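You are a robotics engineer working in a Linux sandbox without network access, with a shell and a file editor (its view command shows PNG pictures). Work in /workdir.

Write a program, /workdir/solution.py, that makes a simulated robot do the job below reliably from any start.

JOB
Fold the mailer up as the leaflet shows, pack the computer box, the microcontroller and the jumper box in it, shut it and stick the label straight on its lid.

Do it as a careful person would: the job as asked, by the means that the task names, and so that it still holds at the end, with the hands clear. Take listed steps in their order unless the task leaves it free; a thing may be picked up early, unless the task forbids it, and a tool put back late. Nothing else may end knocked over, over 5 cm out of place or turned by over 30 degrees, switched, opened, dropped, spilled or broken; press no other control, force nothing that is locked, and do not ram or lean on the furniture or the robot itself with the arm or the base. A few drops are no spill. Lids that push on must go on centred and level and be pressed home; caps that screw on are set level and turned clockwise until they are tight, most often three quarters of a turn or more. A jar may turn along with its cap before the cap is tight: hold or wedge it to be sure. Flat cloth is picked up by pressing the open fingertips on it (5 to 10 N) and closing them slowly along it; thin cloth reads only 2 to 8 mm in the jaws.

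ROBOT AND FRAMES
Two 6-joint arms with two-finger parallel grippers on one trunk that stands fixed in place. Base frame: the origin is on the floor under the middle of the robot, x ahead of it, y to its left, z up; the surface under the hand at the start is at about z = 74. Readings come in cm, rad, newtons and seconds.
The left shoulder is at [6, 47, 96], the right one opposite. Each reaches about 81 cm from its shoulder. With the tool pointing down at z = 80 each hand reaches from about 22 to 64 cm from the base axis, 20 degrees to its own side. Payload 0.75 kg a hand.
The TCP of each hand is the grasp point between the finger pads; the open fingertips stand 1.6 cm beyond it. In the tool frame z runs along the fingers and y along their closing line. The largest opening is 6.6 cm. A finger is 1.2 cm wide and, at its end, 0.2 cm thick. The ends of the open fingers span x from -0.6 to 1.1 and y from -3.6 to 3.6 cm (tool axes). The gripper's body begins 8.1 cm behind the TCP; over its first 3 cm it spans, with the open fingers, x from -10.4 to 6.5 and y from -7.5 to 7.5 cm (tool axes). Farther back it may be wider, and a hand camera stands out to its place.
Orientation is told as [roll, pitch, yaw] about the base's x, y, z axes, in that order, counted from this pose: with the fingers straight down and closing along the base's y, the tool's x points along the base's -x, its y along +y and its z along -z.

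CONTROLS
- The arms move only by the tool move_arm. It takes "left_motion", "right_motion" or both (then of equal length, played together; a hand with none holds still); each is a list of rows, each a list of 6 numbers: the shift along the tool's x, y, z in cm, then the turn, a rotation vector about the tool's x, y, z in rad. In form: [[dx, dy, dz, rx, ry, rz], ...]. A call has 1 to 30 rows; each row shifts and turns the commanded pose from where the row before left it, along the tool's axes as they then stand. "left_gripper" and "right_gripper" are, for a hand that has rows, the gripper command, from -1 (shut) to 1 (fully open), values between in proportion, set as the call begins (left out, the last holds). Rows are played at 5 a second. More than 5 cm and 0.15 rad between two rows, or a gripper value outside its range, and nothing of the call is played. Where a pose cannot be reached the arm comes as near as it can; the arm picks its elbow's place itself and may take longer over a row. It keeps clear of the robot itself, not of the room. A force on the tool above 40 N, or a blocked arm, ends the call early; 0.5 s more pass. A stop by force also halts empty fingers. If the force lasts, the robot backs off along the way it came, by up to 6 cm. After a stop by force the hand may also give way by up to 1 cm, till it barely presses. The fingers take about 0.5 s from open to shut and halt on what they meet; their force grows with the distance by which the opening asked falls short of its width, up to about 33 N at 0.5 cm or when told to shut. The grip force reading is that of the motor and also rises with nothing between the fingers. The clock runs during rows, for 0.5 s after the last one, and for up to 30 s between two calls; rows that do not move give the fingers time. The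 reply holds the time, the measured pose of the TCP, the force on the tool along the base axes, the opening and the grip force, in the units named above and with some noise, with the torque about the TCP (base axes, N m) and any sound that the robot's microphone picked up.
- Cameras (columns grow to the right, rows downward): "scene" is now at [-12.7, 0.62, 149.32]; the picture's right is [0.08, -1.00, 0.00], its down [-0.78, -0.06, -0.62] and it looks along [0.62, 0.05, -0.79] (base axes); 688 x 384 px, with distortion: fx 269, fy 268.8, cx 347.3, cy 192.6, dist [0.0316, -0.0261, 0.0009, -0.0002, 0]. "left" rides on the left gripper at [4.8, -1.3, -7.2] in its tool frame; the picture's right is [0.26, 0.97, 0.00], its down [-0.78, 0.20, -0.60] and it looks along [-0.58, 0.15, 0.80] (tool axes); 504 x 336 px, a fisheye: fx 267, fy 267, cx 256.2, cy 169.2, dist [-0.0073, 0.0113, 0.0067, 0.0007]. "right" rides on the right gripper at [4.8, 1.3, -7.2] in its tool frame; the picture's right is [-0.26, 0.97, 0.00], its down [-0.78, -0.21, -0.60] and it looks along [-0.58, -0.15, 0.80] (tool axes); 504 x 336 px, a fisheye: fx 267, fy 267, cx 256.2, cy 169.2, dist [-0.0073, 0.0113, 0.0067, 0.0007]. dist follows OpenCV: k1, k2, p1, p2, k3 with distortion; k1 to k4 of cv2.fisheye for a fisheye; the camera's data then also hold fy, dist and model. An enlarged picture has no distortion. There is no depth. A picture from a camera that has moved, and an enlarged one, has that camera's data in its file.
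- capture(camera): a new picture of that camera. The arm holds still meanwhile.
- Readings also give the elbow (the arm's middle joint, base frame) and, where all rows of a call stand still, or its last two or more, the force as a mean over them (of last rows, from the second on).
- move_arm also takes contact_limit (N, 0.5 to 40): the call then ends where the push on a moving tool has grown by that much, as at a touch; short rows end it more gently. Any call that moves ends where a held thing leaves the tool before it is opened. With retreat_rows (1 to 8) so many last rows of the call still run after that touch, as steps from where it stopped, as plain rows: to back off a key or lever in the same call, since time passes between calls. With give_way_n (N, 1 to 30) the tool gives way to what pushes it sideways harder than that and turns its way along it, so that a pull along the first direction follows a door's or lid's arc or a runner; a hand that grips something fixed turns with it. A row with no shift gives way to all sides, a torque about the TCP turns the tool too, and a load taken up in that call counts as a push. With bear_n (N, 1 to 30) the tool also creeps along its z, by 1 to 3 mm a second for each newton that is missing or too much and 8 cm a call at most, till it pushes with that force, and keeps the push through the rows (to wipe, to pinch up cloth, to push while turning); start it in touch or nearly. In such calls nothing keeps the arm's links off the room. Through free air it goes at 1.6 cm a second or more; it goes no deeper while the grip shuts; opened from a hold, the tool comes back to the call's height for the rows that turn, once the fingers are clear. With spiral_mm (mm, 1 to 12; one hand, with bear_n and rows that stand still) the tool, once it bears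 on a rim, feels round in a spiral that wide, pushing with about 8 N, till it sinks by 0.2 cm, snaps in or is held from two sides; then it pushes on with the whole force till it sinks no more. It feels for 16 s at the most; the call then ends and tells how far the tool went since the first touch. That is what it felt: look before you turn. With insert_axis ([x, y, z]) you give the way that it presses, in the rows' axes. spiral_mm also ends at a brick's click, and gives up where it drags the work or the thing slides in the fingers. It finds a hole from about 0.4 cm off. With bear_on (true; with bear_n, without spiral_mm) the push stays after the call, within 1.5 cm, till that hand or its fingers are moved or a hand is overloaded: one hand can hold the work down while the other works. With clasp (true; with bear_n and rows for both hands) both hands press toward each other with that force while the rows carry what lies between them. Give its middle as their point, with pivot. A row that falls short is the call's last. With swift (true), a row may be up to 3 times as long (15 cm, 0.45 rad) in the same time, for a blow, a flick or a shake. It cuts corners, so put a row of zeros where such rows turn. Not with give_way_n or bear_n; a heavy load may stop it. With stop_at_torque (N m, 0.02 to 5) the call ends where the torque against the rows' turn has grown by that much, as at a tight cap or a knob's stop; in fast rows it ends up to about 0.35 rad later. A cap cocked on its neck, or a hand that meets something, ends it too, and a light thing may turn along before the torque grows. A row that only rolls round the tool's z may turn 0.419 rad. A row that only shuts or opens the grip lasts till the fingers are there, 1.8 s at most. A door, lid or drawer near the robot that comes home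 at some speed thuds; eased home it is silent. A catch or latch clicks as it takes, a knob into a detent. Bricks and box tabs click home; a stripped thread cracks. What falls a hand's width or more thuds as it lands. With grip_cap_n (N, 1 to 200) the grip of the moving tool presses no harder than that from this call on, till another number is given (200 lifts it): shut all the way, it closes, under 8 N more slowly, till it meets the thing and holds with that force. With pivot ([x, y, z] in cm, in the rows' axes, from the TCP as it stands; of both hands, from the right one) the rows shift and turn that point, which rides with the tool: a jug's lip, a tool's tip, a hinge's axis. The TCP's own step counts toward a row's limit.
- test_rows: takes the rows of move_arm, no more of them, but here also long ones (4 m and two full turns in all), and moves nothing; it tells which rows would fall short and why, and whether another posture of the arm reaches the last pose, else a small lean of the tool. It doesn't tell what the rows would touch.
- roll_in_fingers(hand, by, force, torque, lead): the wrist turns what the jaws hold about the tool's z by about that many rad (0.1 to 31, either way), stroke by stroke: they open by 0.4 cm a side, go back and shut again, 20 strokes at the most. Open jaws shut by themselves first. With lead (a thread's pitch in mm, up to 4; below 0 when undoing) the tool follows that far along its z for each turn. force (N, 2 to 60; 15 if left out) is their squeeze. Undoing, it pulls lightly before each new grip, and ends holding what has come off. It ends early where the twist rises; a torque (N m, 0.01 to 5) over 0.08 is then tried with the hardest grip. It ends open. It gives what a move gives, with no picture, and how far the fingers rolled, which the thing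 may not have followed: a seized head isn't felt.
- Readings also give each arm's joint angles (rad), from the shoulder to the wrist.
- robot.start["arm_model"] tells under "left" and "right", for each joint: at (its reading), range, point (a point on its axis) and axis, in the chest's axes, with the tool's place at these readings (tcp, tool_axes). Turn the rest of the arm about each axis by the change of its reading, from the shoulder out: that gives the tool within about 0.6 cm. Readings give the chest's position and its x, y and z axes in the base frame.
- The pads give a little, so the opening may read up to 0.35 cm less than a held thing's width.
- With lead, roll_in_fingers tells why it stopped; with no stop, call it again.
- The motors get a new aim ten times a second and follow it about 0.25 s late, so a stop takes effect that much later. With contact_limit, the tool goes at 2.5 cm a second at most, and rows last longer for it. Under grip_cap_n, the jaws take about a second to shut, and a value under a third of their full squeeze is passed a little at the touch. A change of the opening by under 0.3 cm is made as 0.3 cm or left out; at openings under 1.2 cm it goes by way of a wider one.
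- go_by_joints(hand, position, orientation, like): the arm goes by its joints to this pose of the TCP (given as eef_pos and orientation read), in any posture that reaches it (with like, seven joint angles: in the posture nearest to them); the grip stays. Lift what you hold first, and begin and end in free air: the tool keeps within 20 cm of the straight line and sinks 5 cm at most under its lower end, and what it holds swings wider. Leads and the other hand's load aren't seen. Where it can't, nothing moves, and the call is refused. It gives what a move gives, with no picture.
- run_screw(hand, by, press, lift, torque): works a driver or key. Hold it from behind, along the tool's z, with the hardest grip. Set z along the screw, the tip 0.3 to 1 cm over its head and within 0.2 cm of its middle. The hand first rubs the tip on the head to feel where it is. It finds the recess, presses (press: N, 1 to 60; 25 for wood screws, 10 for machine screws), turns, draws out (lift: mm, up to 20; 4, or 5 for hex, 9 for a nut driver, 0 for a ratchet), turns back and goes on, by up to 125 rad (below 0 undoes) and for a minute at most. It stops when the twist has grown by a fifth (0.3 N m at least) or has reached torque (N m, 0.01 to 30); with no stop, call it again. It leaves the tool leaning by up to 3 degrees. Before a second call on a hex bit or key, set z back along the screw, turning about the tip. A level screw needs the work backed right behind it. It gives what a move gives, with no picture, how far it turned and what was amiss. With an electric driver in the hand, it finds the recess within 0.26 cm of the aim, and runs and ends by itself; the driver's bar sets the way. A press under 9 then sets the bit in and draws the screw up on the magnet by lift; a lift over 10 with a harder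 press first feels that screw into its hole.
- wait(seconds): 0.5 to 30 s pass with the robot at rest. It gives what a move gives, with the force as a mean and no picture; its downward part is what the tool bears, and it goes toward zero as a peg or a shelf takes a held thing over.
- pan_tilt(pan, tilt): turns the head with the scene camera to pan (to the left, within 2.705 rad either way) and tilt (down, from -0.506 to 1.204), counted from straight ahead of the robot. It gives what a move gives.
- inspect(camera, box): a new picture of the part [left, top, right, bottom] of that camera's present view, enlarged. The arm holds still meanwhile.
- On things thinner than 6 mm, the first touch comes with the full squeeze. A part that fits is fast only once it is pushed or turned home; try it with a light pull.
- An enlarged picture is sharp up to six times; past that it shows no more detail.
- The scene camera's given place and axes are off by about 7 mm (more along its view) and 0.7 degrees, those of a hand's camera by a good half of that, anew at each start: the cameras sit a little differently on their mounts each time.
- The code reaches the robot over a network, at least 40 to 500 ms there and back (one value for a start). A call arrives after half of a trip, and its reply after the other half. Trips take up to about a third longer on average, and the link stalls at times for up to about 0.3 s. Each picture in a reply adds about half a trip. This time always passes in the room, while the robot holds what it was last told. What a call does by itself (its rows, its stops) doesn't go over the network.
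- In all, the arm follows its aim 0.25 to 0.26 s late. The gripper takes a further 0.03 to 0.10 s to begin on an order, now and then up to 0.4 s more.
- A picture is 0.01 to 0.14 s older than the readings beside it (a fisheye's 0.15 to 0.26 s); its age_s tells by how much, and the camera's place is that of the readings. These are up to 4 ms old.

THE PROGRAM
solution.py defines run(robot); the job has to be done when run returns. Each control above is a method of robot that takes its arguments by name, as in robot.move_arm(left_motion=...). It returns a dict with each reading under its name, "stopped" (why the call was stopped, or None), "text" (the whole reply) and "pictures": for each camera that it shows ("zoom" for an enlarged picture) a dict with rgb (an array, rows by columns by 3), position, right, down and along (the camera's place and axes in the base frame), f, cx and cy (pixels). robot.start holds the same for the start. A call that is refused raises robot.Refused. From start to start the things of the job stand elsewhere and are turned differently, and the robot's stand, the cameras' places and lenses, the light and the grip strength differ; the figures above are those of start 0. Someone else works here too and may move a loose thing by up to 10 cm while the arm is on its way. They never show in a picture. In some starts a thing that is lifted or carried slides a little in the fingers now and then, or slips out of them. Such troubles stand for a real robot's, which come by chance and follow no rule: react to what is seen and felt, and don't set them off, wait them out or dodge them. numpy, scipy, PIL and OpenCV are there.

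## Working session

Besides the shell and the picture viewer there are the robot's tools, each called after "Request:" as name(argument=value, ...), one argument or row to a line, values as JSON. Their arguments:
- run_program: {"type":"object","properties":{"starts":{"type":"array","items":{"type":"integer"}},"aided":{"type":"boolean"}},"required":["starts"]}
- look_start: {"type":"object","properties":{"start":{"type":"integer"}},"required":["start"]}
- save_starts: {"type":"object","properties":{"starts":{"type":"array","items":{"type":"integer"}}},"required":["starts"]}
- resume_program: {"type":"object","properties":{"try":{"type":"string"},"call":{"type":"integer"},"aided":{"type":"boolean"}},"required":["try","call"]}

Start 0 reads:
time_s: 0.0
left_eef_pos: [34.03, 9.52, 100.53]
left_orientation: [0.019, 0.014, -0.002]
left_contact_force: [-0.2, -0.3, -0.2]
left_torque: [0.0, -0.03, -0.02]
left_grip_width: 6.6
left_grip_force: 0.0
left_joint angles: [0.929, 0.405, 0.0, 1.19, 0.0, 1.571, 0.925]
left_elbow: [16.4, 33.21, 121.19]
right_eef_pos: [31.65, -15.78, 106.9]
right_orientation: [-0.016, 0.012, 0.003]
right_contact_force: [0.0, -0.1, 0.2]
right_torque: [-0.01, -0.03, 0.01]
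right_grip_width: 6.6
right_grip_force: 0.1
right_joint angles: [0.883, 0.168, 0.0, 1.326, 0.0, 1.669, 0.88]
right_elbow: [12.89, -38.61, 124.6]
chest position: [0.01, 0.0, 95.99]
chest axes: [[1.0, 0.0, 0.0], [0.0, 1.0, 0.0], [0.0, 0.0, 1.0]]
head pan, tilt: [0.077, 0.906]
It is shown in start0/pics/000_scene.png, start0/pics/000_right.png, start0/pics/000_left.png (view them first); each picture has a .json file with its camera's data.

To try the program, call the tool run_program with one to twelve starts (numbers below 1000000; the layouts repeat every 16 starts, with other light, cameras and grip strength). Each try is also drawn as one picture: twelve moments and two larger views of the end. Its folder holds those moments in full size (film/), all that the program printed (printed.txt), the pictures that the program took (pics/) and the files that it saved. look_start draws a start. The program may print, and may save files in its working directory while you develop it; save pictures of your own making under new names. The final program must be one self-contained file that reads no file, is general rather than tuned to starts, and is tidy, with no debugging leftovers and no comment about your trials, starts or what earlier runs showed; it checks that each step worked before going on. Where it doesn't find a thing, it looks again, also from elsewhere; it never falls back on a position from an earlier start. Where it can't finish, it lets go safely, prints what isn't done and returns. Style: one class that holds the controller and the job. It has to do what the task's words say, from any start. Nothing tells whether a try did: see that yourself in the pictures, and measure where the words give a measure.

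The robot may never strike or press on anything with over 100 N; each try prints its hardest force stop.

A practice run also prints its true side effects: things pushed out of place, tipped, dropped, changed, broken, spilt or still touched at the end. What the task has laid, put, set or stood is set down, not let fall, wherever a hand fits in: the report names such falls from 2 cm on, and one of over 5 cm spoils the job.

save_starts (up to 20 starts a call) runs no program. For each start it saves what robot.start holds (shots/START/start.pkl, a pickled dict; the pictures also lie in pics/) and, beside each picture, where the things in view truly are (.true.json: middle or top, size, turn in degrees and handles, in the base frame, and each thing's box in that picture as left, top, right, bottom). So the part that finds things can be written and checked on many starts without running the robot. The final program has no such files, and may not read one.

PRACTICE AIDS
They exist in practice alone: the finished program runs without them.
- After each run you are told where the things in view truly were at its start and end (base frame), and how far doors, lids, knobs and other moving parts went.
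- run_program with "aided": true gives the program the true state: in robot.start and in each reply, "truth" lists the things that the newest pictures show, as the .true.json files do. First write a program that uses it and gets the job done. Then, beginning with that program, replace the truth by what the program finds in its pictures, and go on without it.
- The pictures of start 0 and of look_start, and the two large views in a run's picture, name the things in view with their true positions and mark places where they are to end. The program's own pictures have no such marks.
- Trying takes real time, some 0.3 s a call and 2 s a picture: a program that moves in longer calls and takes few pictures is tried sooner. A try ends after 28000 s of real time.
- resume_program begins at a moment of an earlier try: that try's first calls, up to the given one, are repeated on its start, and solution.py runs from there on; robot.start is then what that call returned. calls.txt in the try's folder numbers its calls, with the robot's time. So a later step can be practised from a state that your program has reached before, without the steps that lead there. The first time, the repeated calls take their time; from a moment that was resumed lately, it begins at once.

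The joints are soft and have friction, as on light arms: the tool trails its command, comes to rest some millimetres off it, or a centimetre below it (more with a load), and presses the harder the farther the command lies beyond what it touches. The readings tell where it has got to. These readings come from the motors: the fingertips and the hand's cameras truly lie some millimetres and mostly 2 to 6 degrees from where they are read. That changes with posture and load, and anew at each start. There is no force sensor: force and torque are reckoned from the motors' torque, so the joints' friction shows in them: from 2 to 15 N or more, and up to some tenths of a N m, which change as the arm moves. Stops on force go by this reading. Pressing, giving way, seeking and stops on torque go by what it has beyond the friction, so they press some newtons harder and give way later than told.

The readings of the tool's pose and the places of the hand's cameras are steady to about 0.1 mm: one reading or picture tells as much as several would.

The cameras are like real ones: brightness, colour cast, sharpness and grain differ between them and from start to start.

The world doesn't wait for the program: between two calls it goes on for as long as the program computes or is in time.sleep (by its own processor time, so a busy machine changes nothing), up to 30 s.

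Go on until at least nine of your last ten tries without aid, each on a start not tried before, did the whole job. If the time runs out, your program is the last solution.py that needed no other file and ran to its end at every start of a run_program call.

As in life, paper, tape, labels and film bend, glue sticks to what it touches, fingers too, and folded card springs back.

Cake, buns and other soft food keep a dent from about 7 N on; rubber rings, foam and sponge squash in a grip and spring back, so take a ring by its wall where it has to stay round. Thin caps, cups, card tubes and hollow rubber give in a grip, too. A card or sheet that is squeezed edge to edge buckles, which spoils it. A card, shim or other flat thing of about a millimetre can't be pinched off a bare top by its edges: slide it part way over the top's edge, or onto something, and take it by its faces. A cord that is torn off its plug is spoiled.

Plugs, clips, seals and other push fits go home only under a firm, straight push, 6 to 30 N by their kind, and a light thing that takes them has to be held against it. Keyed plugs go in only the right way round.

```bash
cd /workdir; ls -laR . | head -50; cat start0/pics/*.json; nproc; free -g; python3 -c "import cv2, scipy, numpy; print(cv2.__version__, scipy.__version__, numpy.__version__)"
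```

```text
.:
total 16
drwxr-xr-x  4 agent agent 4096 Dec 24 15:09 .
drwxr-xr-x 22 root  root  4096 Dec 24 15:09 ..
drwxr-xr-x  2 agent agent 4096 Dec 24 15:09 pics
drwxr-xr-x  3 agent agent 4096 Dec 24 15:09 start0

./pics:
total 8
drwxr-xr-x 2 agent agent 4096 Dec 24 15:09 .
drwxr-xr-x 4 agent agent 4096 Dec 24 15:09 ..

./start0:
total 12
drwxr-xr-x 3 agent agent 4096 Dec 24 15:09 .
drwxr-xr-x 4 agent agent 4096 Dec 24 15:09 ..
drwxr-xr-x 2 agent agent 4096 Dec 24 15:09 pics

./start0/pics:
total 868
drwxr-xr-x 2 agent agent   4096 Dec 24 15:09 .
drwxr-xr-x 3 agent agent   4096 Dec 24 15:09 ..
-rw-r--r-- 1 agent agent    271 Jan  1  1970 000_left.json
-rw-r--r-- 1 agent agent 244473 Jan  1  1970 000_left.png
-rw-r--r-- 1 agent agent    275 Jan  1  1970 000_right.json
-rw-r--r-- 1 agent agent 236833 Jan  1  1970 000_right.png
-rw-r--r-- 1 agent agent    273 Jan  1  1970 000_scene.json
-rw-r--r-- 1 agent agent 381148 Jan  1  1970 000_scene.png
{"position": [29.28, 8.14, 107.84], "right": [-0.2531, 0.9672, 0.0227], "down": [0.7842, 0.1914, 0.5903], "along": [0.5665, 0.1673, -0.8069], "f": 267.0, "cx": 256.2, "cy": 169.2, "fy": 267.0, "dist": [-0.0073, 0.0113, 0.0067, 0.0007], "model": "fisheye", "age_s": 0.173}{"position": [26.85, -14.53, 114.14], "right": [0.2533, 0.9672, -0.0174], "down": [0.7834, -0.1945, 0.5903], "along": [0.5676, -0.1632, -0.8069], "f": 267.0, "cx": 256.2, "cy": 169.2, "fy": 267.0, "dist": [-0.0073, 0.0113, 0.0067, 0.0007], "model": "fisheye", "age_s": 0.214}{"position": [-12.7, 0.62, 149.32], "right": [0.0772, -0.997, 0.0], "down": [-0.7844, -0.0607, -0.6173], "along": [0.6154, 0.0476, -0.7868], "f": 269.0, "cx": 347.3, "cy": 192.6, "fy": 268.8, "dist": [0.0316, -0.0261, 0.0009, -0.0002, 0], "model": "radial", "age_s": 0.046}2
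               total        used        free      shared  buff/cache   available
Mem:               3           0           3           0           0           3
Swap:              0           0           0
4.12.0 1.16.1 2.3.5
```

View /workdir/start0/pics/000_scene.png

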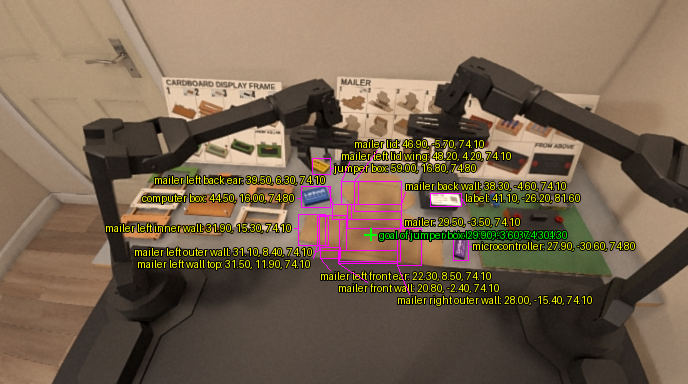

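View /workdir/start0/pics/000_left.png

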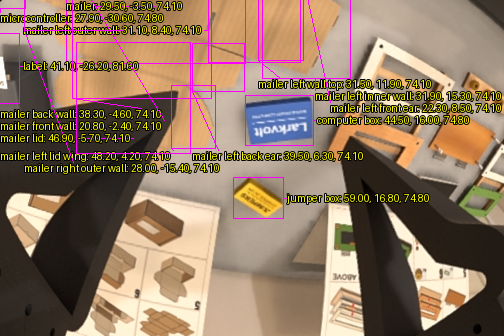

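View /workdir/start0/pics/000_right.png

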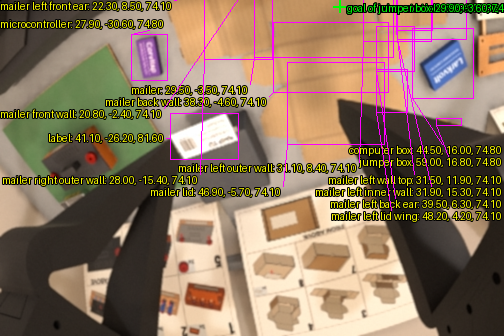

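Request:
save_starts(
  starts=[0,1,2,3,4,5,6,7,8,9,10,11,12,13,14,15],
)

```text
shots/0: start.pkl, pics/000_scene.true.json, pics/000_right.true.json, pics/000_left.true.json
shots/1: start.pkl, pics/000_scene.true.json, pics/000_right.true.json, pics/000_left.true.json
shots/2: start.pkl, pics/000_scene.true.json, pics/000_right.true.json, pics/000_left.true.json
shots/3: start.pkl, pics/000_scene.true.json, pics/000_right.true.json, pics/000_left.true.json
shots/4: start.pkl, pics/000_scene.true.json, pics/000_right.true.json, pics/000_left.true.json
shots/5: start.pkl, pics/000_scene.true.json, pics/000_right.true.json, pics/000_left.true.json
shots/6: start.pkl, pics/000_scene.true.json, pics/000_right.true.json, pics/000_left.true.json
shots/7: start.pkl, pics/000_scene.true.json, pics/000_right.true.json, pics/000_left.true.json
shots/8: start.pkl, pics/000_scene.true.json, pics/000_right.true.json, pics/000_left.true.json
shots/9: start.pkl, pics/000_scene.true.json, pics/000_right.true.json, pics/000_left.true.json
shots/10: start.pkl, pics/000_scene.true.json, pics/000_right.true.json, pics/000_left.true.json
shots/11: start.pkl, pics/000_scene.true.json, pics/000_right.true.json, pics/000_left.true.json
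shots/12: start.pkl, pics/000_scene.true.json, pics/000_right.true.json, pics/000_left.true.json
shots/13: start.pkl, pics/000_scene.true.json, pics/000_right.true.json, pics/000_left.true.json
shots/14: start.pkl, pics/000_scene.true.json, pics/000_right.true.json, pics/000_left.true.json
shots/15: start.pkl, pics/000_scene.true.json, pics/000_right.true.json, pics/000_left.true.json
```

Request:
look_start(
  start=1,
)

```text
time_s: 0.0
left_eef_pos: [34.52, 7.71, 103.85]
left_orientation: [0.018, 0.014, -0.004]
left_contact_force: [-0.5, 0.8, 0.0]
left_torque: [0.0, -0.03, 0.0]
left_grip_width: 6.6
left_grip_force: 0.1
left_joint angles: [0.942, 0.485, 0.0, 0.949, 0.0, 1.73, 0.939]
left_elbow: [17.29, 31.4, 119.71]
right_eef_pos: [36.0, -21.16, 103.4]
right_orientation: [-0.014, 0.016, 0.004]
right_contact_force: [-0.7, 0.1, -0.5]
right_torque: [0.04, -0.04, -0.02]
right_grip_width: 6.6
right_grip_force: 0.1
right_joint angles: [0.71, 0.14, 0.0, 1.482, 0.0, 1.543, 0.707]
right_elbow: [13.59, -40.4, 124.9]
chest position: [0.01, -0.01, 95.99]
chest axes: [[1.0, 0.0, 0.0], [0.0, 1.0, 0.0], [0.0, 0.0, 1.0]]
head pan, tilt: [-0.332, 0.798]
pictures: runs/002_start1/pics/000_scene.png, runs/002_start1/pics/000_right.png, runs/002_start1/pics/000_left.png
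```

```bash
cd /workdir; cat shots/0/pics/000_scene.true.json; echo; python3 -c "
import pickle
s=pickle.load(open('shots/0/start.pkl','rb'))
for k,v in s.items():
    if k=='pictures':
        for c,p in v.items(): print(c,{a:(b if a!='rgb' else b.shape) for a,b in p.items()})
    else: print(k,repr(v))
"
```

```text
{"time_s": 0.0, "things": [{"name": "mailer", "centre": [29.5, -3.5, 74.1], "size": [17.6, 11.3, 0.3], "yaw": -97.0, "tilt": 0, "foot_top_z": [74.0, 74.3], "box": [339, 219, 400, 261]}, {"name": "computer box", "centre": [44.5, 16.0, 74.8], "size": [8.8, 5.7, 1.7], "yaw": -68.0, "tilt": 0, "foot_top_z": [74.0, 75.7], "box": [301, 186, 330, 207]}, {"name": "mailer inside", "top": [29.9, -3.6, 74.3], "size": [13.2, 8.6], "yaw": -97.0}, {"name": "microcontroller", "centre": [27.9, -30.6, 74.8], "size": [6.2, 3.0, 1.6], "yaw": -17.0, "tilt": 0, "foot_top_z": [74.0, 75.6], "box": [453, 237, 468, 260]}, {"name": "jumper box", "centre": [59.0, 16.8, 74.8], "size": [7.6, 4.0, 1.6], "yaw": -118.0, "tilt": 0, "foot_top_z": [74.0, 75.6], "box": [312, 158, 330, 174]}, {"name": "label", "centre": [41.1, -26.2, 81.6], "size": [8.8, 4.4, 0.0], "yaw": -89.0, "tilt": 0, "foot_top_z": [81.5, 81.6], "box": [430, 193, 461, 206]}, {"name": "mailer left outer wall", "centre": [31.1, 8.4, 74.1], "moves": "turns", "axis": [0.99, -0.13, 0.0], "pivot": [30.7, 5.3, 74.1], "now": -0.0, "shut_open": [90.0, 0.0], "box": [319, 215, 346, 250]}, {"name": "mailer left wall top", "centre": [31.5, 11.9, 74.1], "moves": "turns", "axis": [0.99, -0.13, 0.0], "pivot": [31.5, 11.5, 74.1], "now": 0.0, "shut_open": [90.0, 0.0], "box": [317, 216, 328, 245]}, {"name": "mailer left inner wall", "centre": [31.9, 15.3, 74.1], "handles": [[32.2, 17.6, 74.1]], "moves": "turns", "axis": [0.99, -0.13, 0.0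], "pivot": [31.6, 12.2, 74.1], "now": 0.0, "shut_open": [90.0, 0.0], "box": [298, 214, 325, 245]}, {"name": "mailer left back ear", "centre": [39.5, 6.3, 74.1], "handles": [[39.4, 8.3, 74.1]], "moves": "turns", "axis": [0.99, -0.13, 0.0], "pivot": [39.4, 3.8, 74.1], "now": 0.0, "shut_open": [90.0, 0.0], "box": [332, 204, 351, 219]}, {"name": "mailer left front ear", "centre": [22.3, 8.5, 74.1], "handles": [[23.0, 10.4, 74.1]], "moves": "turns", "axis": [0.99, -0.13, 0.0], "pivot": [21.8, 6.0, 74.1], "now": -0.0, "shut_open": [90.0, 0.0], "box": [320, 247, 340, 258]}, {"name": "mailer back wall", "centre": [38.3, -4.6, 74.1], "moves": "turns", "axis": [-0.13, -0.99, 0.0], "pivot": [35.2, -4.2, 74.1], "now": -0.0, "shut_open": [90.0, 0.0], "box": [347, 204, 401, 228]}, {"name": "mailer left lid wing", "centre": [48.2, 4.2, 74.1], "handles": [[49.6, 6.3, 74.1]], "moves": "turns", "axis": [0.99, -0.13, 0.0], "pivot": [47.7, 1.9, 74.1], "now": 0.0, "shut_open": [90.0, 0.0], "box": [341, 181, 358, 204]}, {"name": "mailer front wall", "centre": [20.8, -2.4, 74.1], "moves": "turns", "axis": [0.13, 0.99, 0.0], "pivot": [23.9, -2.8, 74.1], "now": 0.0, "shut_open": [90.0, 0.0], "box": [338, 250, 397, 263]}, {"name": "mailer right outer wall", "centre": [28.0, -15.4, 74.1], "moves": "turns", "axis": [-0.99, 0.13, 0.0], "pivot": [28.4, -12.3, 74.1], "now": -0.0, "shut_open": [90.0, 0.0], "box": [397, 228, 421, 265]}, {"name": "mailer lid", "centre": [46.9, -5.7, 74.1], "moves": "turns", "axis": [-0.13, -0.99, 0.0], "pivot": [41.4, -5.0, 74.1], "now": -0.0, "shut_open": [90.0, 0.0], "box": [354, 181, 401, 211]}]}
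stopped None
text 'time_s: 0.0\nleft_eef_pos: [34.03, 9.52, 100.53]\nleft_orientation: [0.019, 0.014, -0.002]\nleft_contact_force: [-0.2, -0.3, -0.2]\nleft_torque: [0.0, -0.03, -0.02]\nleft_grip_width: 6.6\nleft_grip_force: 0.0\nleft_joint angles: [0.929, 0.405, 0.0, 1.19, 0.0, 1.571, 0.925]\nleft_elbow: [16.4, 33.21, 121.19]\nright_eef_pos: [31.65, -15.78, 106.9]\nright_orientation: [-0.016, 0.012, 0.003]\nright_contact_force: [0.0, -0.1, 0.2]\nright_torque: [-0.01, -0.03, 0.01]\nright_grip_width: 6.6\nright_grip_force: 0.1\nright_joint angles: [0.883, 0.168, 0.0, 1.326, 0.0, 1.669, 0.88]\nright_elbow: [12.89, -38.61, 124.6]\nchest position: [0.01, 0.0, 95.99]\nchest axes: [[1.0, 0.0, 0.0], [0.0, 1.0, 0.0], [0.0, 0.0, 1.0]]\nhead pan, tilt: [0.077, 0.906]'
time_s 0.0
left_eef_pos [34.03, 9.52, 100.53]
left_orientation [0.019, 0.014, -0.002]
left_contact_force [-0.2, -0.3, -0.2]
left_torque [0.0, -0.03, -0.02]
left_grip_width 6.6
left_grip_force 0.0
left_joint angles [0.929, 0.405, 0.0, 1.19, 0.0, 1.571, 0.925]
left_elbow [16.4, 33.21, 121.19]
right_eef_pos [31.65, -15.78, 106.9]
right_orientation [-0.016, 0.012, 0.003]
right_contact_force [0.0, -0.1, 0.2]
right_torque [-0.01, -0.03, 0.01]
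right_grip_width 6.6
right_grip_force 0.1
right_joint angles [0.883, 0.168, 0.0, 1.326, 0.0, 1.669, 0.88]
right_elbow [12.89, -38.61, 124.6]
chest position [0.01, 0.0, 95.99]
chest axes [[1.0, 0.0, 0.0], [0.0, 1.0, 0.0], [0.0, 0.0, 1.0]]
head pan, tilt [0.077, 0.906]
scene {'position': array([-12.7 ,   0.62, 149.32]), 'right': array([ 0.0772, -0.997 ,  0.    ]), 'down': array([-0.7844, -0.0607, -0.6173]), 'along': array([ 0.6154,  0.0476, -0.7868]), 'f': 269.0, 'cx': 347.3, 'cy': 192.6, 'fy': 268.8, 'dist': array([ 0.0316, -0.0261,  0.0009, -0.0002,  0.    ]), 'model': 'radial', 'age_s': 0.046, 'rgb': (384, 688, 3)}
right {'position': array([ 26.85, -14.53, 114.14]), 'right': array([ 0.2533,  0.9672, -0.0174]), 'down': array([ 0.7834, -0.1945,  0.5903]), 'along': array([ 0.5676, -0.1632, -0.8069]), 'f': 267.0, 'cx': 256.2, 'cy': 169.2, 'fy': 267.0, 'dist': array([-0.0073,  0.0113,  0.0067,  0.0007]), 'model': 'fisheye', 'age_s': 0.214, 'rgb': (336, 504, 3)}
left {'position': array([ 29.28,   8.14, 107.84]), 'right': array([-0.2531,  0.9672,  0.0227]), 'down': array([0.7842, 0.1914, 0.5903]), 'along': array([ 0.5665,  0.1673, -0.8069]), 'f': 267.0, 'cx': 256.2, 'cy': 169.2, 'fy': 267.0, 'dist': array([-0.0073,  0.0113,  0.0067,  0.0007]), 'model': 'fisheye', 'age_s': 0.173, 'rgb': (336, 504, 3)}
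arm_model {'left': {'at': [0.92852, 0.40509, 0.0, 1.18979, 0.00017, 1.5708, 0.92502], 'range': [[-3.05433, 3.05433], [-1.81514, 1.22173], [0.0, 0.0], [0.03491, 3.10669], [-3.05433, 3.05433], [-1.8326, 2.19911], [-3.05433, 3.05433]], 'point': [[6.0, 47.0, -4.8], [6.0, 47.0, 0.0], [6.0, 47.0, 0.0], [16.36, 33.15, 25.22], [28.34, 17.14, 24.74], [34.33, 9.14, 24.5], [34.18, 9.34, 14.03]], 'axis': [[0.0, 0.0, -1.0], [0.8007, 0.5991, 0.0], [0.0, 0.0, 0.0], [0.8007, 0.5991, 0.0], [-0.5989, 0.8005, 0.0242], [0.8007, 0.5991, -0.0002], [0.0146, -0.0192, 0.9997]], 'slides': [False, False, False, False, False, False, False], 'tcp': [34.04, 9.52, 4.53], 'tool_axes': [[-0.9999, 0.0026, 0.0139], [0.0029, 0.9998, 0.0192], [-0.0138, 0.0192, -0.9997]]}, 'right': {'at': [0.88261, 0.16842, 0.0, 1.3261, 0.00035, 1.66784, 0.87912], 'range': [[-3.05433, 3.05433], [-1.81514, 1.22173], [0.0, 0.0], [0.03491, 3.10669], [-3.05433, 3.05433], [-1.8326, 2.19911], [-3.05433, 3.05433]], 'point': [[6.0, -47.0, -4.81], [6.0, -47.0, 0.0], [6.0, -47.0, 0.0], [12.92, -38.58, 28.58], [25.59, -23.18, 30.11], [31.92, -15.48, 30.87], [31.78, -15.64, 20.4]], 'axis': [[0.0, 0.0, 1.0], [-0.7724, 0.6352, 0.0], [0.0, 0.0, 0.0], [-0.7724, 0.6352, 0.0], [0.6333, 0.7701, 0.0763], [-0.7724, 0.6351, 0.0003], [-0.0133, -0.0157, -0.9998]], 'slides': [False, False, False, False, False, False, False], 'tcp': [31.66, -15.79, 10.9], 'tool_axes': [[-0.9999, -0.0027, 0.0125], [-0.0029, 0.9999, -0.0157], [-0.0125, -0.0157, -0.9998]]}}
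```

View /workdir/runs/002_start1/pics/000_scene.png

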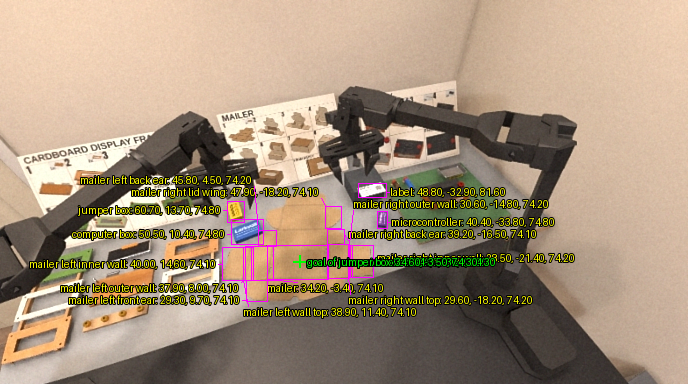

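```bash
cd /workdir; python3 - <<'E'
import json,glob
for s in range(16):
    T={}
    for c in ['scene','left','right']:
        for t in json.load(open(f'shots/{s}/pics/000_{c}.true.json'))['things']:
            T[t['name']]=t
    print(s, ' | '.join(f"{n[:8]} {T[n]['centre']} {T[n]['size']} {T[n]['yaw']}" if n in T else n+' none' for n in ['mailer','computer box','microcontroller','jumper box','label']))
    if s<3: print(sorted(T))
E
cat > solution.py <<'E'
import numpy as np
from PIL import Image
def run(robot):
    print([a for a in dir(robot) if not a.startswith('_')])
    r=robot.move_arm(left_motion=[[0.5,4,-0.5,0,0,0]]*8,right_motion=[[0.5,-4,-0.5,0,0,0]]*8)
    print(r['text']); print(r.keys(), r['pictures'].keys())
    r=robot.pan_tilt(pan=0,tilt=0.85)
    print(r['text']); print(r.keys(), r['pictures'].keys())
    r=robot.capture(camera='scene')
    print(r['text'])
    for box in ([310,80,470,190],[310,80,390,135],[390,80,470,135],[310,125,390,180],[390,125,470,180],[260,170,480,300],[400,180,470,240]):
        r=robot.inspect(camera='scene',box=box)
        print(r['text'], {k:(v if k!='rgb' else v.shape) for k,v in r['pictures']['zoom'].items()})
E
```

```text
0 mailer [29.5, -3.5, 74.1] [17.6, 11.3, 0.3] -97.0 | computer [44.5, 16.0, 74.8] [8.8, 5.7, 1.7] -68.0 | microcon [27.9, -30.6, 74.8] [6.2, 3.0, 1.6] -17.0 | jumper b [59.0, 16.8, 74.8] [7.6, 4.0, 1.6] -118.0 | label [41.1, -26.2, 81.6] [8.8, 4.4, 0.0] -89.0
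['computer box', 'jumper box', 'label', 'mailer', 'mailer back wall', 'mailer front wall', 'mailer inside', 'mailer left back ear', 'mailer left front ear', 'mailer left inner wall', 'mailer left lid wing', 'mailer left outer wall', 'mailer left wall top', 'mailer lid', 'mailer right outer wall', 'microcontroller']
1 mailer [34.2, -3.4, 74.1] [17.6, 11.3, 0.3] -108.0 | computer [50.5, 10.4, 74.8] [8.8, 5.7, 1.7] -82.0 | microcon [40.4, -33.8, 74.8] [6.2, 3.0, 1.6] -27.0 | jumper b [60.7, 13.7, 74.8] [7.6, 4.0, 1.6] 8.0 | label [48.8, -32.9, 81.6] [8.8, 4.4, 0.0] -89.0
['computer box', 'jumper box', 'label', 'mailer', 'mailer inside', 'mailer left back ear', 'mailer left front ear', 'mailer left inner wall', 'mailer left outer wall', 'mailer left wall top', 'mailer right back ear', 'mailer right inner wall', 'mailer right lid wing', 'mailer right outer wall', 'mailer right wall top', 'microcontroller']
2 mailer [32.1, 2.5, 74.1] [17.6, 11.3, 0.3] -82.0 | computer [44.6, 26.9, 74.8] [8.8, 5.7, 1.7] -83.0 | microcon [23.3, -20.9, 74.8] [6.2, 3.0, 1.6] 33.0 | jumper b [55.4, 31.6, 74.8] [7.6, 4.0, 1.6] -22.0 | label [42.2, -17.6, 81.6] [8.8, 4.4, 0.0] -82.0
['brown spacer sheet', 'computer box', 'jumper box', 'label', 'label feeder', 'mailer', 'mailer inside', 'mailer left back ear', 'mailer left inner wall', 'mailer left lid wing', 'mailer right back ear', 'mailer right front ear', 'mailer right inner wall', 'mailer right outer wall', 'mailer right wall top', 'microcontroller']
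3 mailer [34.5, -0.3, 74.1] [17.6, 11.3, 0.3] -94.0 | computer [49.2, 21.6, 74.8] [8.8, 5.7, 1.7] -86.0 | microcon [29.3, -25.9, 74.8] [6.2, 3.0, 1.6] 1.0 | jumper b [62.8, 24.2, 74.8] [7.6, 4.0, 1.6] -38.0 | label [47.9, -23.3, 81.6] [8.8, 4.4, 0.0] -80.0
4 mailer [28.7, 8.8, 74.1] [17.6, 11.3, 0.3] -102.0 | computer [45.1, 25.6, 74.8] [8.8, 5.7, 1.7] -96.0 | microcon [36.0, -11.7, 74.8] [6.2, 3.0, 1.6] -26.0 | jumper b [57.1, 28.2, 74.8] [7.6, 4.0, 1.6] -155.0 | label [42.7, -17.6, 81.6] [8.8, 4.4, 0.0] -83.0
5 mailer [27.0, 8.5, 74.1] [17.6, 11.3, 0.3] -99.0 | computer [45.9, 25.5, 74.8] [8.8, 5.7, 1.7] -110.0 | microcon [31.9, -17.9, 74.8] [6.2, 3.0, 1.6] 122.0 | jumper b [56.3, 22.4, 74.8] [7.6, 4.0, 1.6] 139.0 | label [41.7, -18.4, 81.6] [8.8, 4.4, 0.0] -89.0
6 mailer [35.8, 6.2, 74.1] [17.6, 11.3, 0.3] -102.0 | computer [48.6, 22.7, 74.8] [8.8, 5.7, 1.7] -92.0 | microcon [36.8, -19.7, 74.8] [6.2, 3.0, 1.6] 127.0 | jumper b [58.8, 24.8, 74.8] [7.6, 4.0, 1.6] -96.0 | label [48.1, -22.2, 81.6] [8.8, 4.4, 0.0] -84.0
7 mailer [30.6, 3.9, 74.1] [17.6, 11.3, 0.3] -78.0 | computer [43.0, 26.5, 74.8] [8.8, 5.7, 1.7] -76.0 | microcon [32.8, -21.9, 74.8] [6.2, 3.0, 1.6] 1.0 | jumper b [54.9, 25.5, 74.8] [7.6, 4.0, 1.6] -138.0 | label [39.8, -16.7, 81.6] [8.8, 4.4, 0.0] -95.0
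8 mailer [32.7, -8.4, 74.1] [17.6, 11.3, 0.3] -82.0 | computer [47.9, 13.7, 74.8] [8.8, 5.7, 1.7] -77.0 | microcon [25.2, -29.3, 74.8] [6.2, 3.0, 1.6] 91.0 | jumper b [61.5, 22.4, 74.8] [7.6, 4.0, 1.6] -94.0 | label [41.1, -27.3, 81.6] [8.8, 4.4, 0.0] -85.0
9 mailer [32.7, 7.8, 74.1] [17.6, 11.3, 0.3] -99.0 | computer [52.4, 25.5, 74.8] [8.8, 5.7, 1.7] -31.0 | microcon [42.0, -11.7, 74.8] [6.2, 3.0, 1.6] -8.0 | jumper b [65.5, 31.0, 74.8] [7.6, 4.0, 1.6] -8.0 | label [47.4, -18.1, 81.6] [8.8, 4.4, 0.0] -85.0
10 mailer [27.0, 6.2, 74.1] [17.6, 11.3, 0.3] -110.0 | computer [59.7, 32.0, 74.8] [8.8, 5.7, 1.7] -79.0 | microcon [28.3, -19.5, 74.8] [6.2, 3.0, 1.6] -22.0 | jumper b [58.5, 8.5, 74.8] [7.6, 4.0, 1.6] 130.0 | label [43.7, -17.4, 81.6] [8.8, 4.4, 0.0] -85.0
11 mailer [28.1, 12.4, 74.1] [17.6, 11.3, 0.3] -105.0 | computer [45.1, 26.2, 74.8] [8.8, 5.7, 1.7] -83.0 | microcon [34.7, -13.8, 74.8] [6.2, 3.0, 1.6] -20.0 | jumper b [56.6, 28.3, 74.8] [7.6, 4.0, 1.6] -104.0 | label [43.3, -18.3, 81.6] [8.8, 4.4, 0.0] -84.0
12 mailer [30.0, -12.3, 74.1] [17.6, 11.3, 0.3] -88.0 | computer [44.0, 10.6, 74.8] [8.8, 5.7, 1.7] -100.0 | microcon [32.5, -36.2, 74.8] [6.2, 3.0, 1.6] -4.0 | jumper b [57.4, 8.3, 74.8] [7.6, 4.0, 1.6] -175.0 | label [43.5, -33.3, 81.6] [8.8, 4.4, 0.0] -87.0
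13 mailer [34.6, 10.3, 74.1] [17.6, 11.3, 0.3] -112.0 | computer [51.8, 25.7, 74.8] [8.8, 5.7, 1.7] -92.0 | microcon [38.6, -13.5, 74.8] [6.2, 3.0, 1.6] 17.0 | jumper b [60.6, 31.6, 74.8] [7.6, 4.0, 1.6] -67.0 | label [48.6, -16.9, 81.6] [8.8, 4.4, 0.0] -90.0
14 mailer [29.9, 13.1, 74.1] [17.6, 11.3, 0.3] -86.0 | computer [43.2, 32.3, 74.8] [8.8, 5.7, 1.7] -84.0 | microcon [25.3, -14.7, 74.8] [6.2, 3.0, 1.6] 156.0 | jumper b [59.2, 36.2, 74.8] [7.6, 4.0, 1.6] 134.0 | label [41.2, -11.2, 81.6] [8.8, 4.4, 0.0] -90.0
15 mailer [33.6, -1.4, 74.1] [17.6, 11.3, 0.3] -79.0 | computer [47.6, 20.9, 74.8] [8.8, 5.7, 1.7] -79.0 | microcon [40.0, -26.4, 74.8] [6.2, 3.0, 1.6] 164.0 | jumper b [59.1, 23.4, 74.8] [7.6, 4.0, 1.6] -145.0 | label [46.2, -22.4, 81.6] [8.8, 4.4, 0.0] -81.0
```

Request:
run_program(
  starts=[0],
  aided=true,
)

```text
start 0: the program ran to its end; ended at 7 s after 10 calls; force stops 0; side effects: none; picture: runs/003_start0/film.png
truly, at the start (base frame, cm): mailer middle [29.5, -3.5, 74.1], turned -97.0 degrees; computer box middle [44.5, 16.0, 74.8], turned -68.0 degrees; mailer inside top [29.9, -3.6, 74.3], turned -97.0 degrees; microcontroller middle [27.9, -30.6, 74.8], turned -17.0 degrees; jumper box middle [59.0, 16.8, 74.8], turned -118.0 degrees; label middle [41.1, -26.2, 81.6], turned -89.0 degrees; mailer left outer wall middle [31.1, 8.4, 74.1], turned to -0.0 degrees (shut 90.0, open 0.0); mailer left wall top middle [31.5, 11.9, 74.1], turned to 0.0 degrees (shut 90.0, open 0.0); mailer left inner wall middle [31.9, 15.3, 74.1], turned to 0.0 degrees (shut 90.0, open 0.0); mailer left back ear middle [39.5, 6.3, 74.1], turned to 0.0 degrees (shut 90.0, open 0.0); mailer left front ear middle [22.3, 8.5, 74.1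], turned to -0.0 degrees (shut 90.0, open 0.0); mailer back wall middle [38.3, -4.6, 74.1], turned to -0.0 degrees (shut 90.0, open 0.0); mailer left lid wing middle [48.2, 4.2, 74.1], turned to 0.0 degrees (shut 90.0, open 0.0); mailer front wall middle [20.8, -2.4, 74.1], turned to 0.0 degrees (shut 90.0, open 0.0); mailer right outer wall middle [28.0, -15.4, 74.1], turned to -0.0 degrees (shut 90.0, open 0.0); mailer lid middle [46.9, -5.7, 74.1], turned to -0.0 degrees (shut 90.0, open 0.0)
truly, at the end (base frame, cm): mailer middle [29.5, -3.5, 74.1], turned -97.0 degrees; computer box middle [44.5, 16.0, 74.8], turned -68.0 degrees; mailer inside top [29.9, -3.6, 74.3], turned -97.0 degrees; microcontroller middle [27.9, -30.6, 74.8], turned -17.0 degrees; jumper box middle [59.0, 16.8, 74.8], turned -118.0 degrees; label middle [41.1, -26.2, 81.6], turned -89.0 degrees; brass thumb nut middle [28.5, 44.2, 75.4], turned 90.0 degrees; brass thumb nut middle [28.5, 48.4, 75.4], turned 90.0 degrees; white frame sheet middle [33.5, 32.0, 75.4], turned -92.0 degrees; brass thumb nut middle [28.5, 52.6, 75.4], turned 90.0 degrees; peg strip middle [28.5, 50.5, 74.7], turned -90.0 degrees; oak back plate middle [38.8, 50.5, 75.6], turned -90.0 degrees; sheet rest middle [39.0, 32.0, 74.6], turned -90.0 degrees; red thumb nut middle [37.5, -47.8, 79.3], turned -90.0 degrees; brown spacer sheet middle [44.5, 32.0, 75.4], turned -91.0 degrees; battery case lid middle [37.5, -54.0, 79.7], turned -90.0 degrees
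truly, parts that move: mailer left outer wall turns from 90 (shut) to 0 (open) degrees: -0 at the start, -0 to -0 on the way, -0 at the end; mailer left wall top turns from 90 (shut) to 0 (open) degrees: 0 at the start, 0 to 0 on the way, 0 at the end; mailer left inner wall turns from 90 (shut) to 0 (open) degrees: 0 at the start, 0 to 0 on the way, 0 at the end; mailer left back ear turns from 90 (shut) to 0 (open) degrees: 0 at the start, 0 to 0 on the way, 0 at the end; mailer left front ear turns from 90 (shut) to 0 (open) degrees: -0 at the start, -0 to -0 on the way, -0 at the end; mailer back wall turns from 90 (shut) to 0 (open) degrees: -0 at the start, -0 to -0 on the way, -0 at the end; mailer left lid wing turns from 90 (shut) to 0 (open) degrees: 0 at the start, 0 to 0 on the way, 0 at the end; mailer front wall turns from 90 (shut) to 0 (open) degrees: 0 at the start, 0 to 0 on the way, 0 at the end
 'right_grip_force', 'right_joint angles', 'right_elbow', 'chest position', 'chest axes', 'head pan, tilt', 'truth', 'pictures']) dict_keys([])
taken
3.49 times; it has an f, cx and cy of its own {'position': array([-1.2340e+01, -1.0000e-02,  1.4978e+02]), 'right': array([-8.e-04, -1.e+00,  0.e+00]), 'down': array([-7.513e-01,  6.000e-04, -6.600e-01]), 'along': array([ 6.600e-01, -5.000e-04, -7.513e-01]), 'f': 937.7, 'cx': 196.2, 'cy': 391.2, 'age_s': 0.054, 'rgb': (382, 688, 3)}
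6.98 times; it has an f, cx and cy of its own {'position': array([-1.2340e+01, -1.0000e-02,  1.4978e+02]), 'right': array([-8.e-04, -1.e+00,  0.e+00]), 'down': array([-7.513e-01,  6.000e-04, -6.600e-01]), 'along': array([ 6.600e-01, -5.000e-04, -7.513e-01]), 'f': 1878.6, 'cx': 325.1, 'cy': 784.4, 'age_s': 0.036, 'rgb': (382, 688, 3)}
6.97 times; it has an f, cx and cy of its own {'position': array([-1.2340e+01, -1.0000e-02,  1.4978e+02]), 'right': array([-8.e-04, -1.e+00,  0.e+00]), 'down': array([-7.513e-01,  6.000e-04, -6.600e-01]), 'along': array([ 6.600e-01, -5.000e-04, -7.513e-01]), 'f': 1875.4, 'cx': -229.8, 'cy': 782.4, 'age_s': 0.034, 'rgb': (382, 688, 3)}
6.95 times; it has an f, cx and cy of its own {'position': array([-1.2340e+01, -1.0000e-02,  1.4978e+02]), 'right': array([-8.e-04, -1.e+00,  0.e+00]), 'down': array([-7.513e-01,  6.000e-04, -6.600e-01]), 'along': array([ 6.600e-01, -5.000e-04, -7.513e-01]), 'f': 1869.1, 'cx': 325.3, 'cy': 469.6, 'age_s': 0.045, 'rgb': (382, 688, 3)}
6.96 times; it has an f, cx and cy of its own {'position': array([-1.2340e+01, -1.0000e-02,  1.4978e+02]), 'right': array([-8.e-04, -1.e+00,  0.e+00]), 'down': array([-7.513e-01,  6.000e-04, -6.600e-01]), 'along': array([ 6.600e-01, -5.000e-04, -7.513e-01]), 'f': 1872.3, 'cx': -229.1, 'cy': 469.8, 'age_s': 0.05, 'rgb': (382, 688, 3)}
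2.95 times; it has an f, cx and cy of its own {'position': array([-1.2340e+01, -1.0000e-02,  1.4978e+02]), 'right': array([-8.e-04, -1.e+00,  0.e+00]), 'down': array([-7.513e-01,  6.000e-04, -6.600e-01]), 'along': array([ 6.600e-01, -5.000e-04, -7.513e-01]), 'f': 794.2, 'cx': 277.6, 'cy': 66.6, 'age_s': 0.038, 'rgb': (382, 688, 3)}
6.38 times; it has an f, cx and cy of its own {'position': array([-1.2340e+01, -1.0000e-02,  1.4978e+02]), 'right': array([-8.e-04, -1.e+00,  0.e+00]), 'down': array([-7.513e-01,  6.000e-04, -6.600e-01]), 'along': array([ 6.600e-01, -5.000e-04, -7.513e-01]), 'f': 1716.0, 'cx': -213.2, 'cy': 80.2, 'age_s': 0.043, 'rgb': (382, 688, 3)}
```

```bash
cd /workdir/runs/003_start0; ls -R . ; head -70 printed.txt | cut -c1-400; cat calls.txt
```

```text
.:
calls.txt
film
film.png
pics
printed.txt
solution.py

./film:
00_0s.png
01_0s.png
02_0s.png
03_4s.png
04_4s.png
05_4s.png
06_4s.png
07_4s.png
08_4s.png
09_7s.png
10_7s.png
11_7s.png

./pics:
000_left.json
000_left.png
000_right.json
000_right.png
000_scene.json
000_scene.png
003_scene.json
003_scene.png
004_zoom.json
004_zoom.png
005_zoom.json
005_zoom.png
006_zoom.json
006_zoom.png
007_zoom.json
007_zoom.png
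008_zoom.json
008_zoom.png
009_zoom.json
009_zoom.png
010_zoom.json
010_zoom.png
['Refused', 'start']
time_s: 2.3
left_eef_pos: [30.28, 41.28, 105.06]
left_orientation: [0.002, 0.012, -0.002]
left_contact_force: [4.4, -0.9, 1.3]
left_torque: [-0.04, -0.08, 0.04]
left_grip_width: 6.6
left_grip_force: 0.0
left_joint angles: [0.23, -0.353, 0.0, 1.962, 0.002, 1.545, 0.227]
left_elbow: [1.4, 48.1, 126.21]
right_eef_pos: [27.83, -47.71, 111.1]
right_orientation: [0.002, 0.014, 0.002]
right_contact_force: [1.8, 0.6, 0.8]
right_torque: [-0.03, -0.05, -0.07]
right_grip_width: 6.6
right_grip_force: 0.2
right_joint angles: [-0.031, -0.44, 0.0, 1.829, 0.0, 1.766, -0.033]
right_elbow: [-1.41, -46.79, 125.68]
left joints allow a turn about the tool's z of: [3.142, -2.793]
right joints allow a turn about the tool's z of: [2.967, -2.967]
chest position: [0.01, 0.0, 95.99]
chest axes: [[1.0, 0.0, 0.0], [0.0, 1.0, 0.0], [0.0, 0.0, 1.0]]
head pan, tilt: [0.077, 0.906]
dict_keys(['stopped', 'text', 'time_s', 'left_eef_pos', 'left_orientation', 'left_contact_force', 'left_torque', 'left_grip_width', 'left_grip_force', 'left_joint angles', 'left_elbow', 'right_eef_pos', 'right_orientation', 'right_contact_force', 'right_torque', 'right_grip_width', 'right_grip_force', 'right_joint angles', 'right_elbow', "left joints allow a turn about the tool's z of", "right joi
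time_s: 3.6
left_eef_pos: [30.23, 41.32, 105.06]
left_orientation: [0.002, 0.014, -0.005]
left_contact_force: [3.5, -1.1, 0.7]
left_torque: [0.0, -0.05, 0.03]
left_grip_width: 6.6
left_grip_force: 0.1
left_joint angles: [0.229, -0.354, 0.0, 1.963, 0.002, 1.546, 0.223]
left_elbow: [1.3, 48.08, 126.21]
right_eef_pos: [27.8, -47.72, 111.12]
right_orientation: [0.002, 0.014, 0.004]
right_contact_force: [2.1, 1.2, 0.6]
right_torque: [-0.04, -0.03, -0.06]
right_grip_width: 6.6
right_grip_force: 0.1
right_joint angles: [-0.033, -0.44, 0.0, 1.831, 0.0, 1.766, -0.037]
right_elbow: [-1.41, -46.79, 125.68]
chest position: [0.01, 0.0, 95.99]
chest axes: [[1.0, 0.0, 0.0], [0.0, 1.0, 0.0], [0.0, 0.0, 1.0]]
head pan, tilt: [0.0, 0.85]
dict_keys(['stopped', 'text', 'time_s', 'left_eef_pos', 'left_orientation', 'left_contact_force', 'left_torque', 'left_grip_width', 'left_grip_force', 'left_joint angles', 'left_elbow', 'right_eef_pos', 'right_orientation', 'right_contact_force', 'right_torque', 'right_grip_width', 'right_grip_force', 'right_joint angles', 'right_elbow', 'chest position', 'chest axes', 'head pan, tilt', 'truth', '
taken
3.49 times; it has an f, cx and cy of its own {'position': array([-1.2340e+01, -1.0000e-02,  1.4978e+02]), 'right': array([-8.e-04, -1.e+00,  0.e+00]), 'down': array([-7.513e-01,  6.000e-04, -6.600e-01]), 'along': array([ 6.600e-01, -5.000e-04, -7.513e-01]), 'f': 937.7, 'cx': 196.2, 'cy': 391.2, 'age_s': 0.054, 'rgb': (382, 688, 3)}
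6.98 times; it has an f, cx and cy of its own {'position': array([-1.2340e+01, -1.0000e-02,  1.4978e+02]), 'right': array([-8.e-04, -1.e+00,  0.e+00]), 'down': array([-7.513e-01,  6.000e-04, -6.600e-01]), 'along': array([ 6.600e-01, -5.000e-04, -7.513e-01]), 'f': 1878.6, 'cx': 325.1, 'cy': 784.4, 'age_s': 0.036, 'rgb': (382, 688, 3)}
6.97 times; it has an f, cx and cy of its own {'position': array([-1.2340e+01, -1.0000e-02,  1.4978e+02]), 'right': array([-8.e-04, -1.e+00,  0.e+00]), 'down': array([-7.513e-01,  6.000e-04, -6.600e-01]), 'along': array([ 6.600e-01, -5.000e-04, -7.513e-01]), 'f': 1875.4, 'cx': -229.8, 'cy': 782.4, 'age_s': 0.034, 'rgb': (382, 688, 3)}
6.95 times; it has an f, cx and cy of its own {'position': array([-1.2340e+01, -1.0000e-02,  1.4978e+02]), 'right': array([-8.e-04, -1.e+00,  0.e+00]), 'down': array([-7.513e-01,  6.000e-04, -6.600e-01]), 'along': array([ 6.600e-01, -5.000e-04, -7.513e-01]), 'f': 1869.1, 'cx': 325.3, 'cy': 469.6, 'age_s': 0.045, 'rgb': (382, 688, 3)}
6.96 times; it has an f, cx and cy of its own {'position': array([-1.2340e+01, -1.0000e-02,  1.4978e+02]), 'right': array([-8.e-04, -1.e+00,  0.e+00]), 'down': array([-7.513e-01,  6.000e-04, -6.600e-01]), 'along': array([ 6.600e-01, -5.000e-04, -7.513e-01]), 'f': 1872.3, 'cx': -229.1, 'cy': 469.8, 'age_s': 0.05, 'rgb': (382, 688, 3)}
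2.95 times; it has an f, cx and cy of its own {'position': array([-1.2340e+01, -1.0000e-02,  1.4978e+02]), 'right': array([-8.e-04, -1.e+00,  0.e+00]), 'down': array([-7.513e-01,  6.000e-04, -6.600e-01]), 'along': array([ 6.600e-01, -5.000e-04, -7.513e-01]), 'f': 794.2, 'cx': 277.6, 'cy': 66.6, 'age_s': 0.038, 'rgb': (382, 688, 3)}
6.38 times; it has an f, cx and cy of its own {'position': array([-1.2340e+01, -1.0000e-02,  1.4978e+02]), 'right': array([-8.e-04, -1.e+00,  0.e+00]), 'down': array([-7.513e-01,  6.000e-04, -6.600e-01]), 'along': array([ 6.600e-01, -5.000e-04, -7.513e-01]), 'f': 1716.0, 'cx': -213.2, 'cy': 80.2, 'age_s': 0.043, 'rgb': (382, 688, 3)}
1 2.3 s move_arm
2 3.6 s pan_tilt
3 3.9 s capture
4 4.3 s inspect
5 4.6 s inspect
6 5.1 s inspect
7 5.5 s inspect
8 5.8 s inspect
9 6.3 s inspect
10 6.6 s inspect
```

View /workdir/runs/003_start0/pics/004_zoom.png

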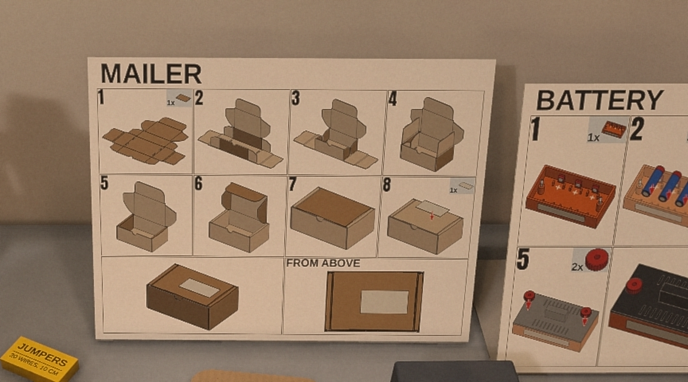

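```bash
cd /workdir; mkdir -p tmp; cat > mont.py <<'E'
import sys,cv2,numpy as np
# usage: mont.py out cols scale files...
out,cols,sc=sys.argv[1],int(sys.argv[2]),float(sys.argv[3])
ims=[cv2.imread(f) for f in sys.argv[4:]]
h=int(ims[0].shape[0]*sc);w=int(ims[0].shape[1]*sc)
res=[]
for f,i in zip(sys.argv[4:],ims):
    k=min(w/i.shape[1],h/i.shape[0])
    j=cv2.resize(i,None,fx=k,fy=k,interpolation=cv2.INTER_CUBIC if k>1 else cv2.INTER_AREA)
    c=np.zeros((h,w,3),np.uint8); c[:j.shape[0],:j.shape[1]]=j[:h,:w]
    cv2.putText(c,f.split('/')[-1][:-4],(3,12),cv2.FONT_HERSHEY_SIMPLEX,0.45,(0,255,0),1)
    res.append(c)
while len(res)%cols: res.append(np.zeros((h,w,3),np.uint8))
cv2.imwrite(out,np.vstack([np.hstack(res[i:i+cols]) for i in range(0,len(res),cols)]))
E
python3 mont.py tmp/a.png 2 1 runs/003_start0/pics/00[5-9]_zoom.png runs/003_start0/pics/010_zoom.png
```

```text
(no output)
```

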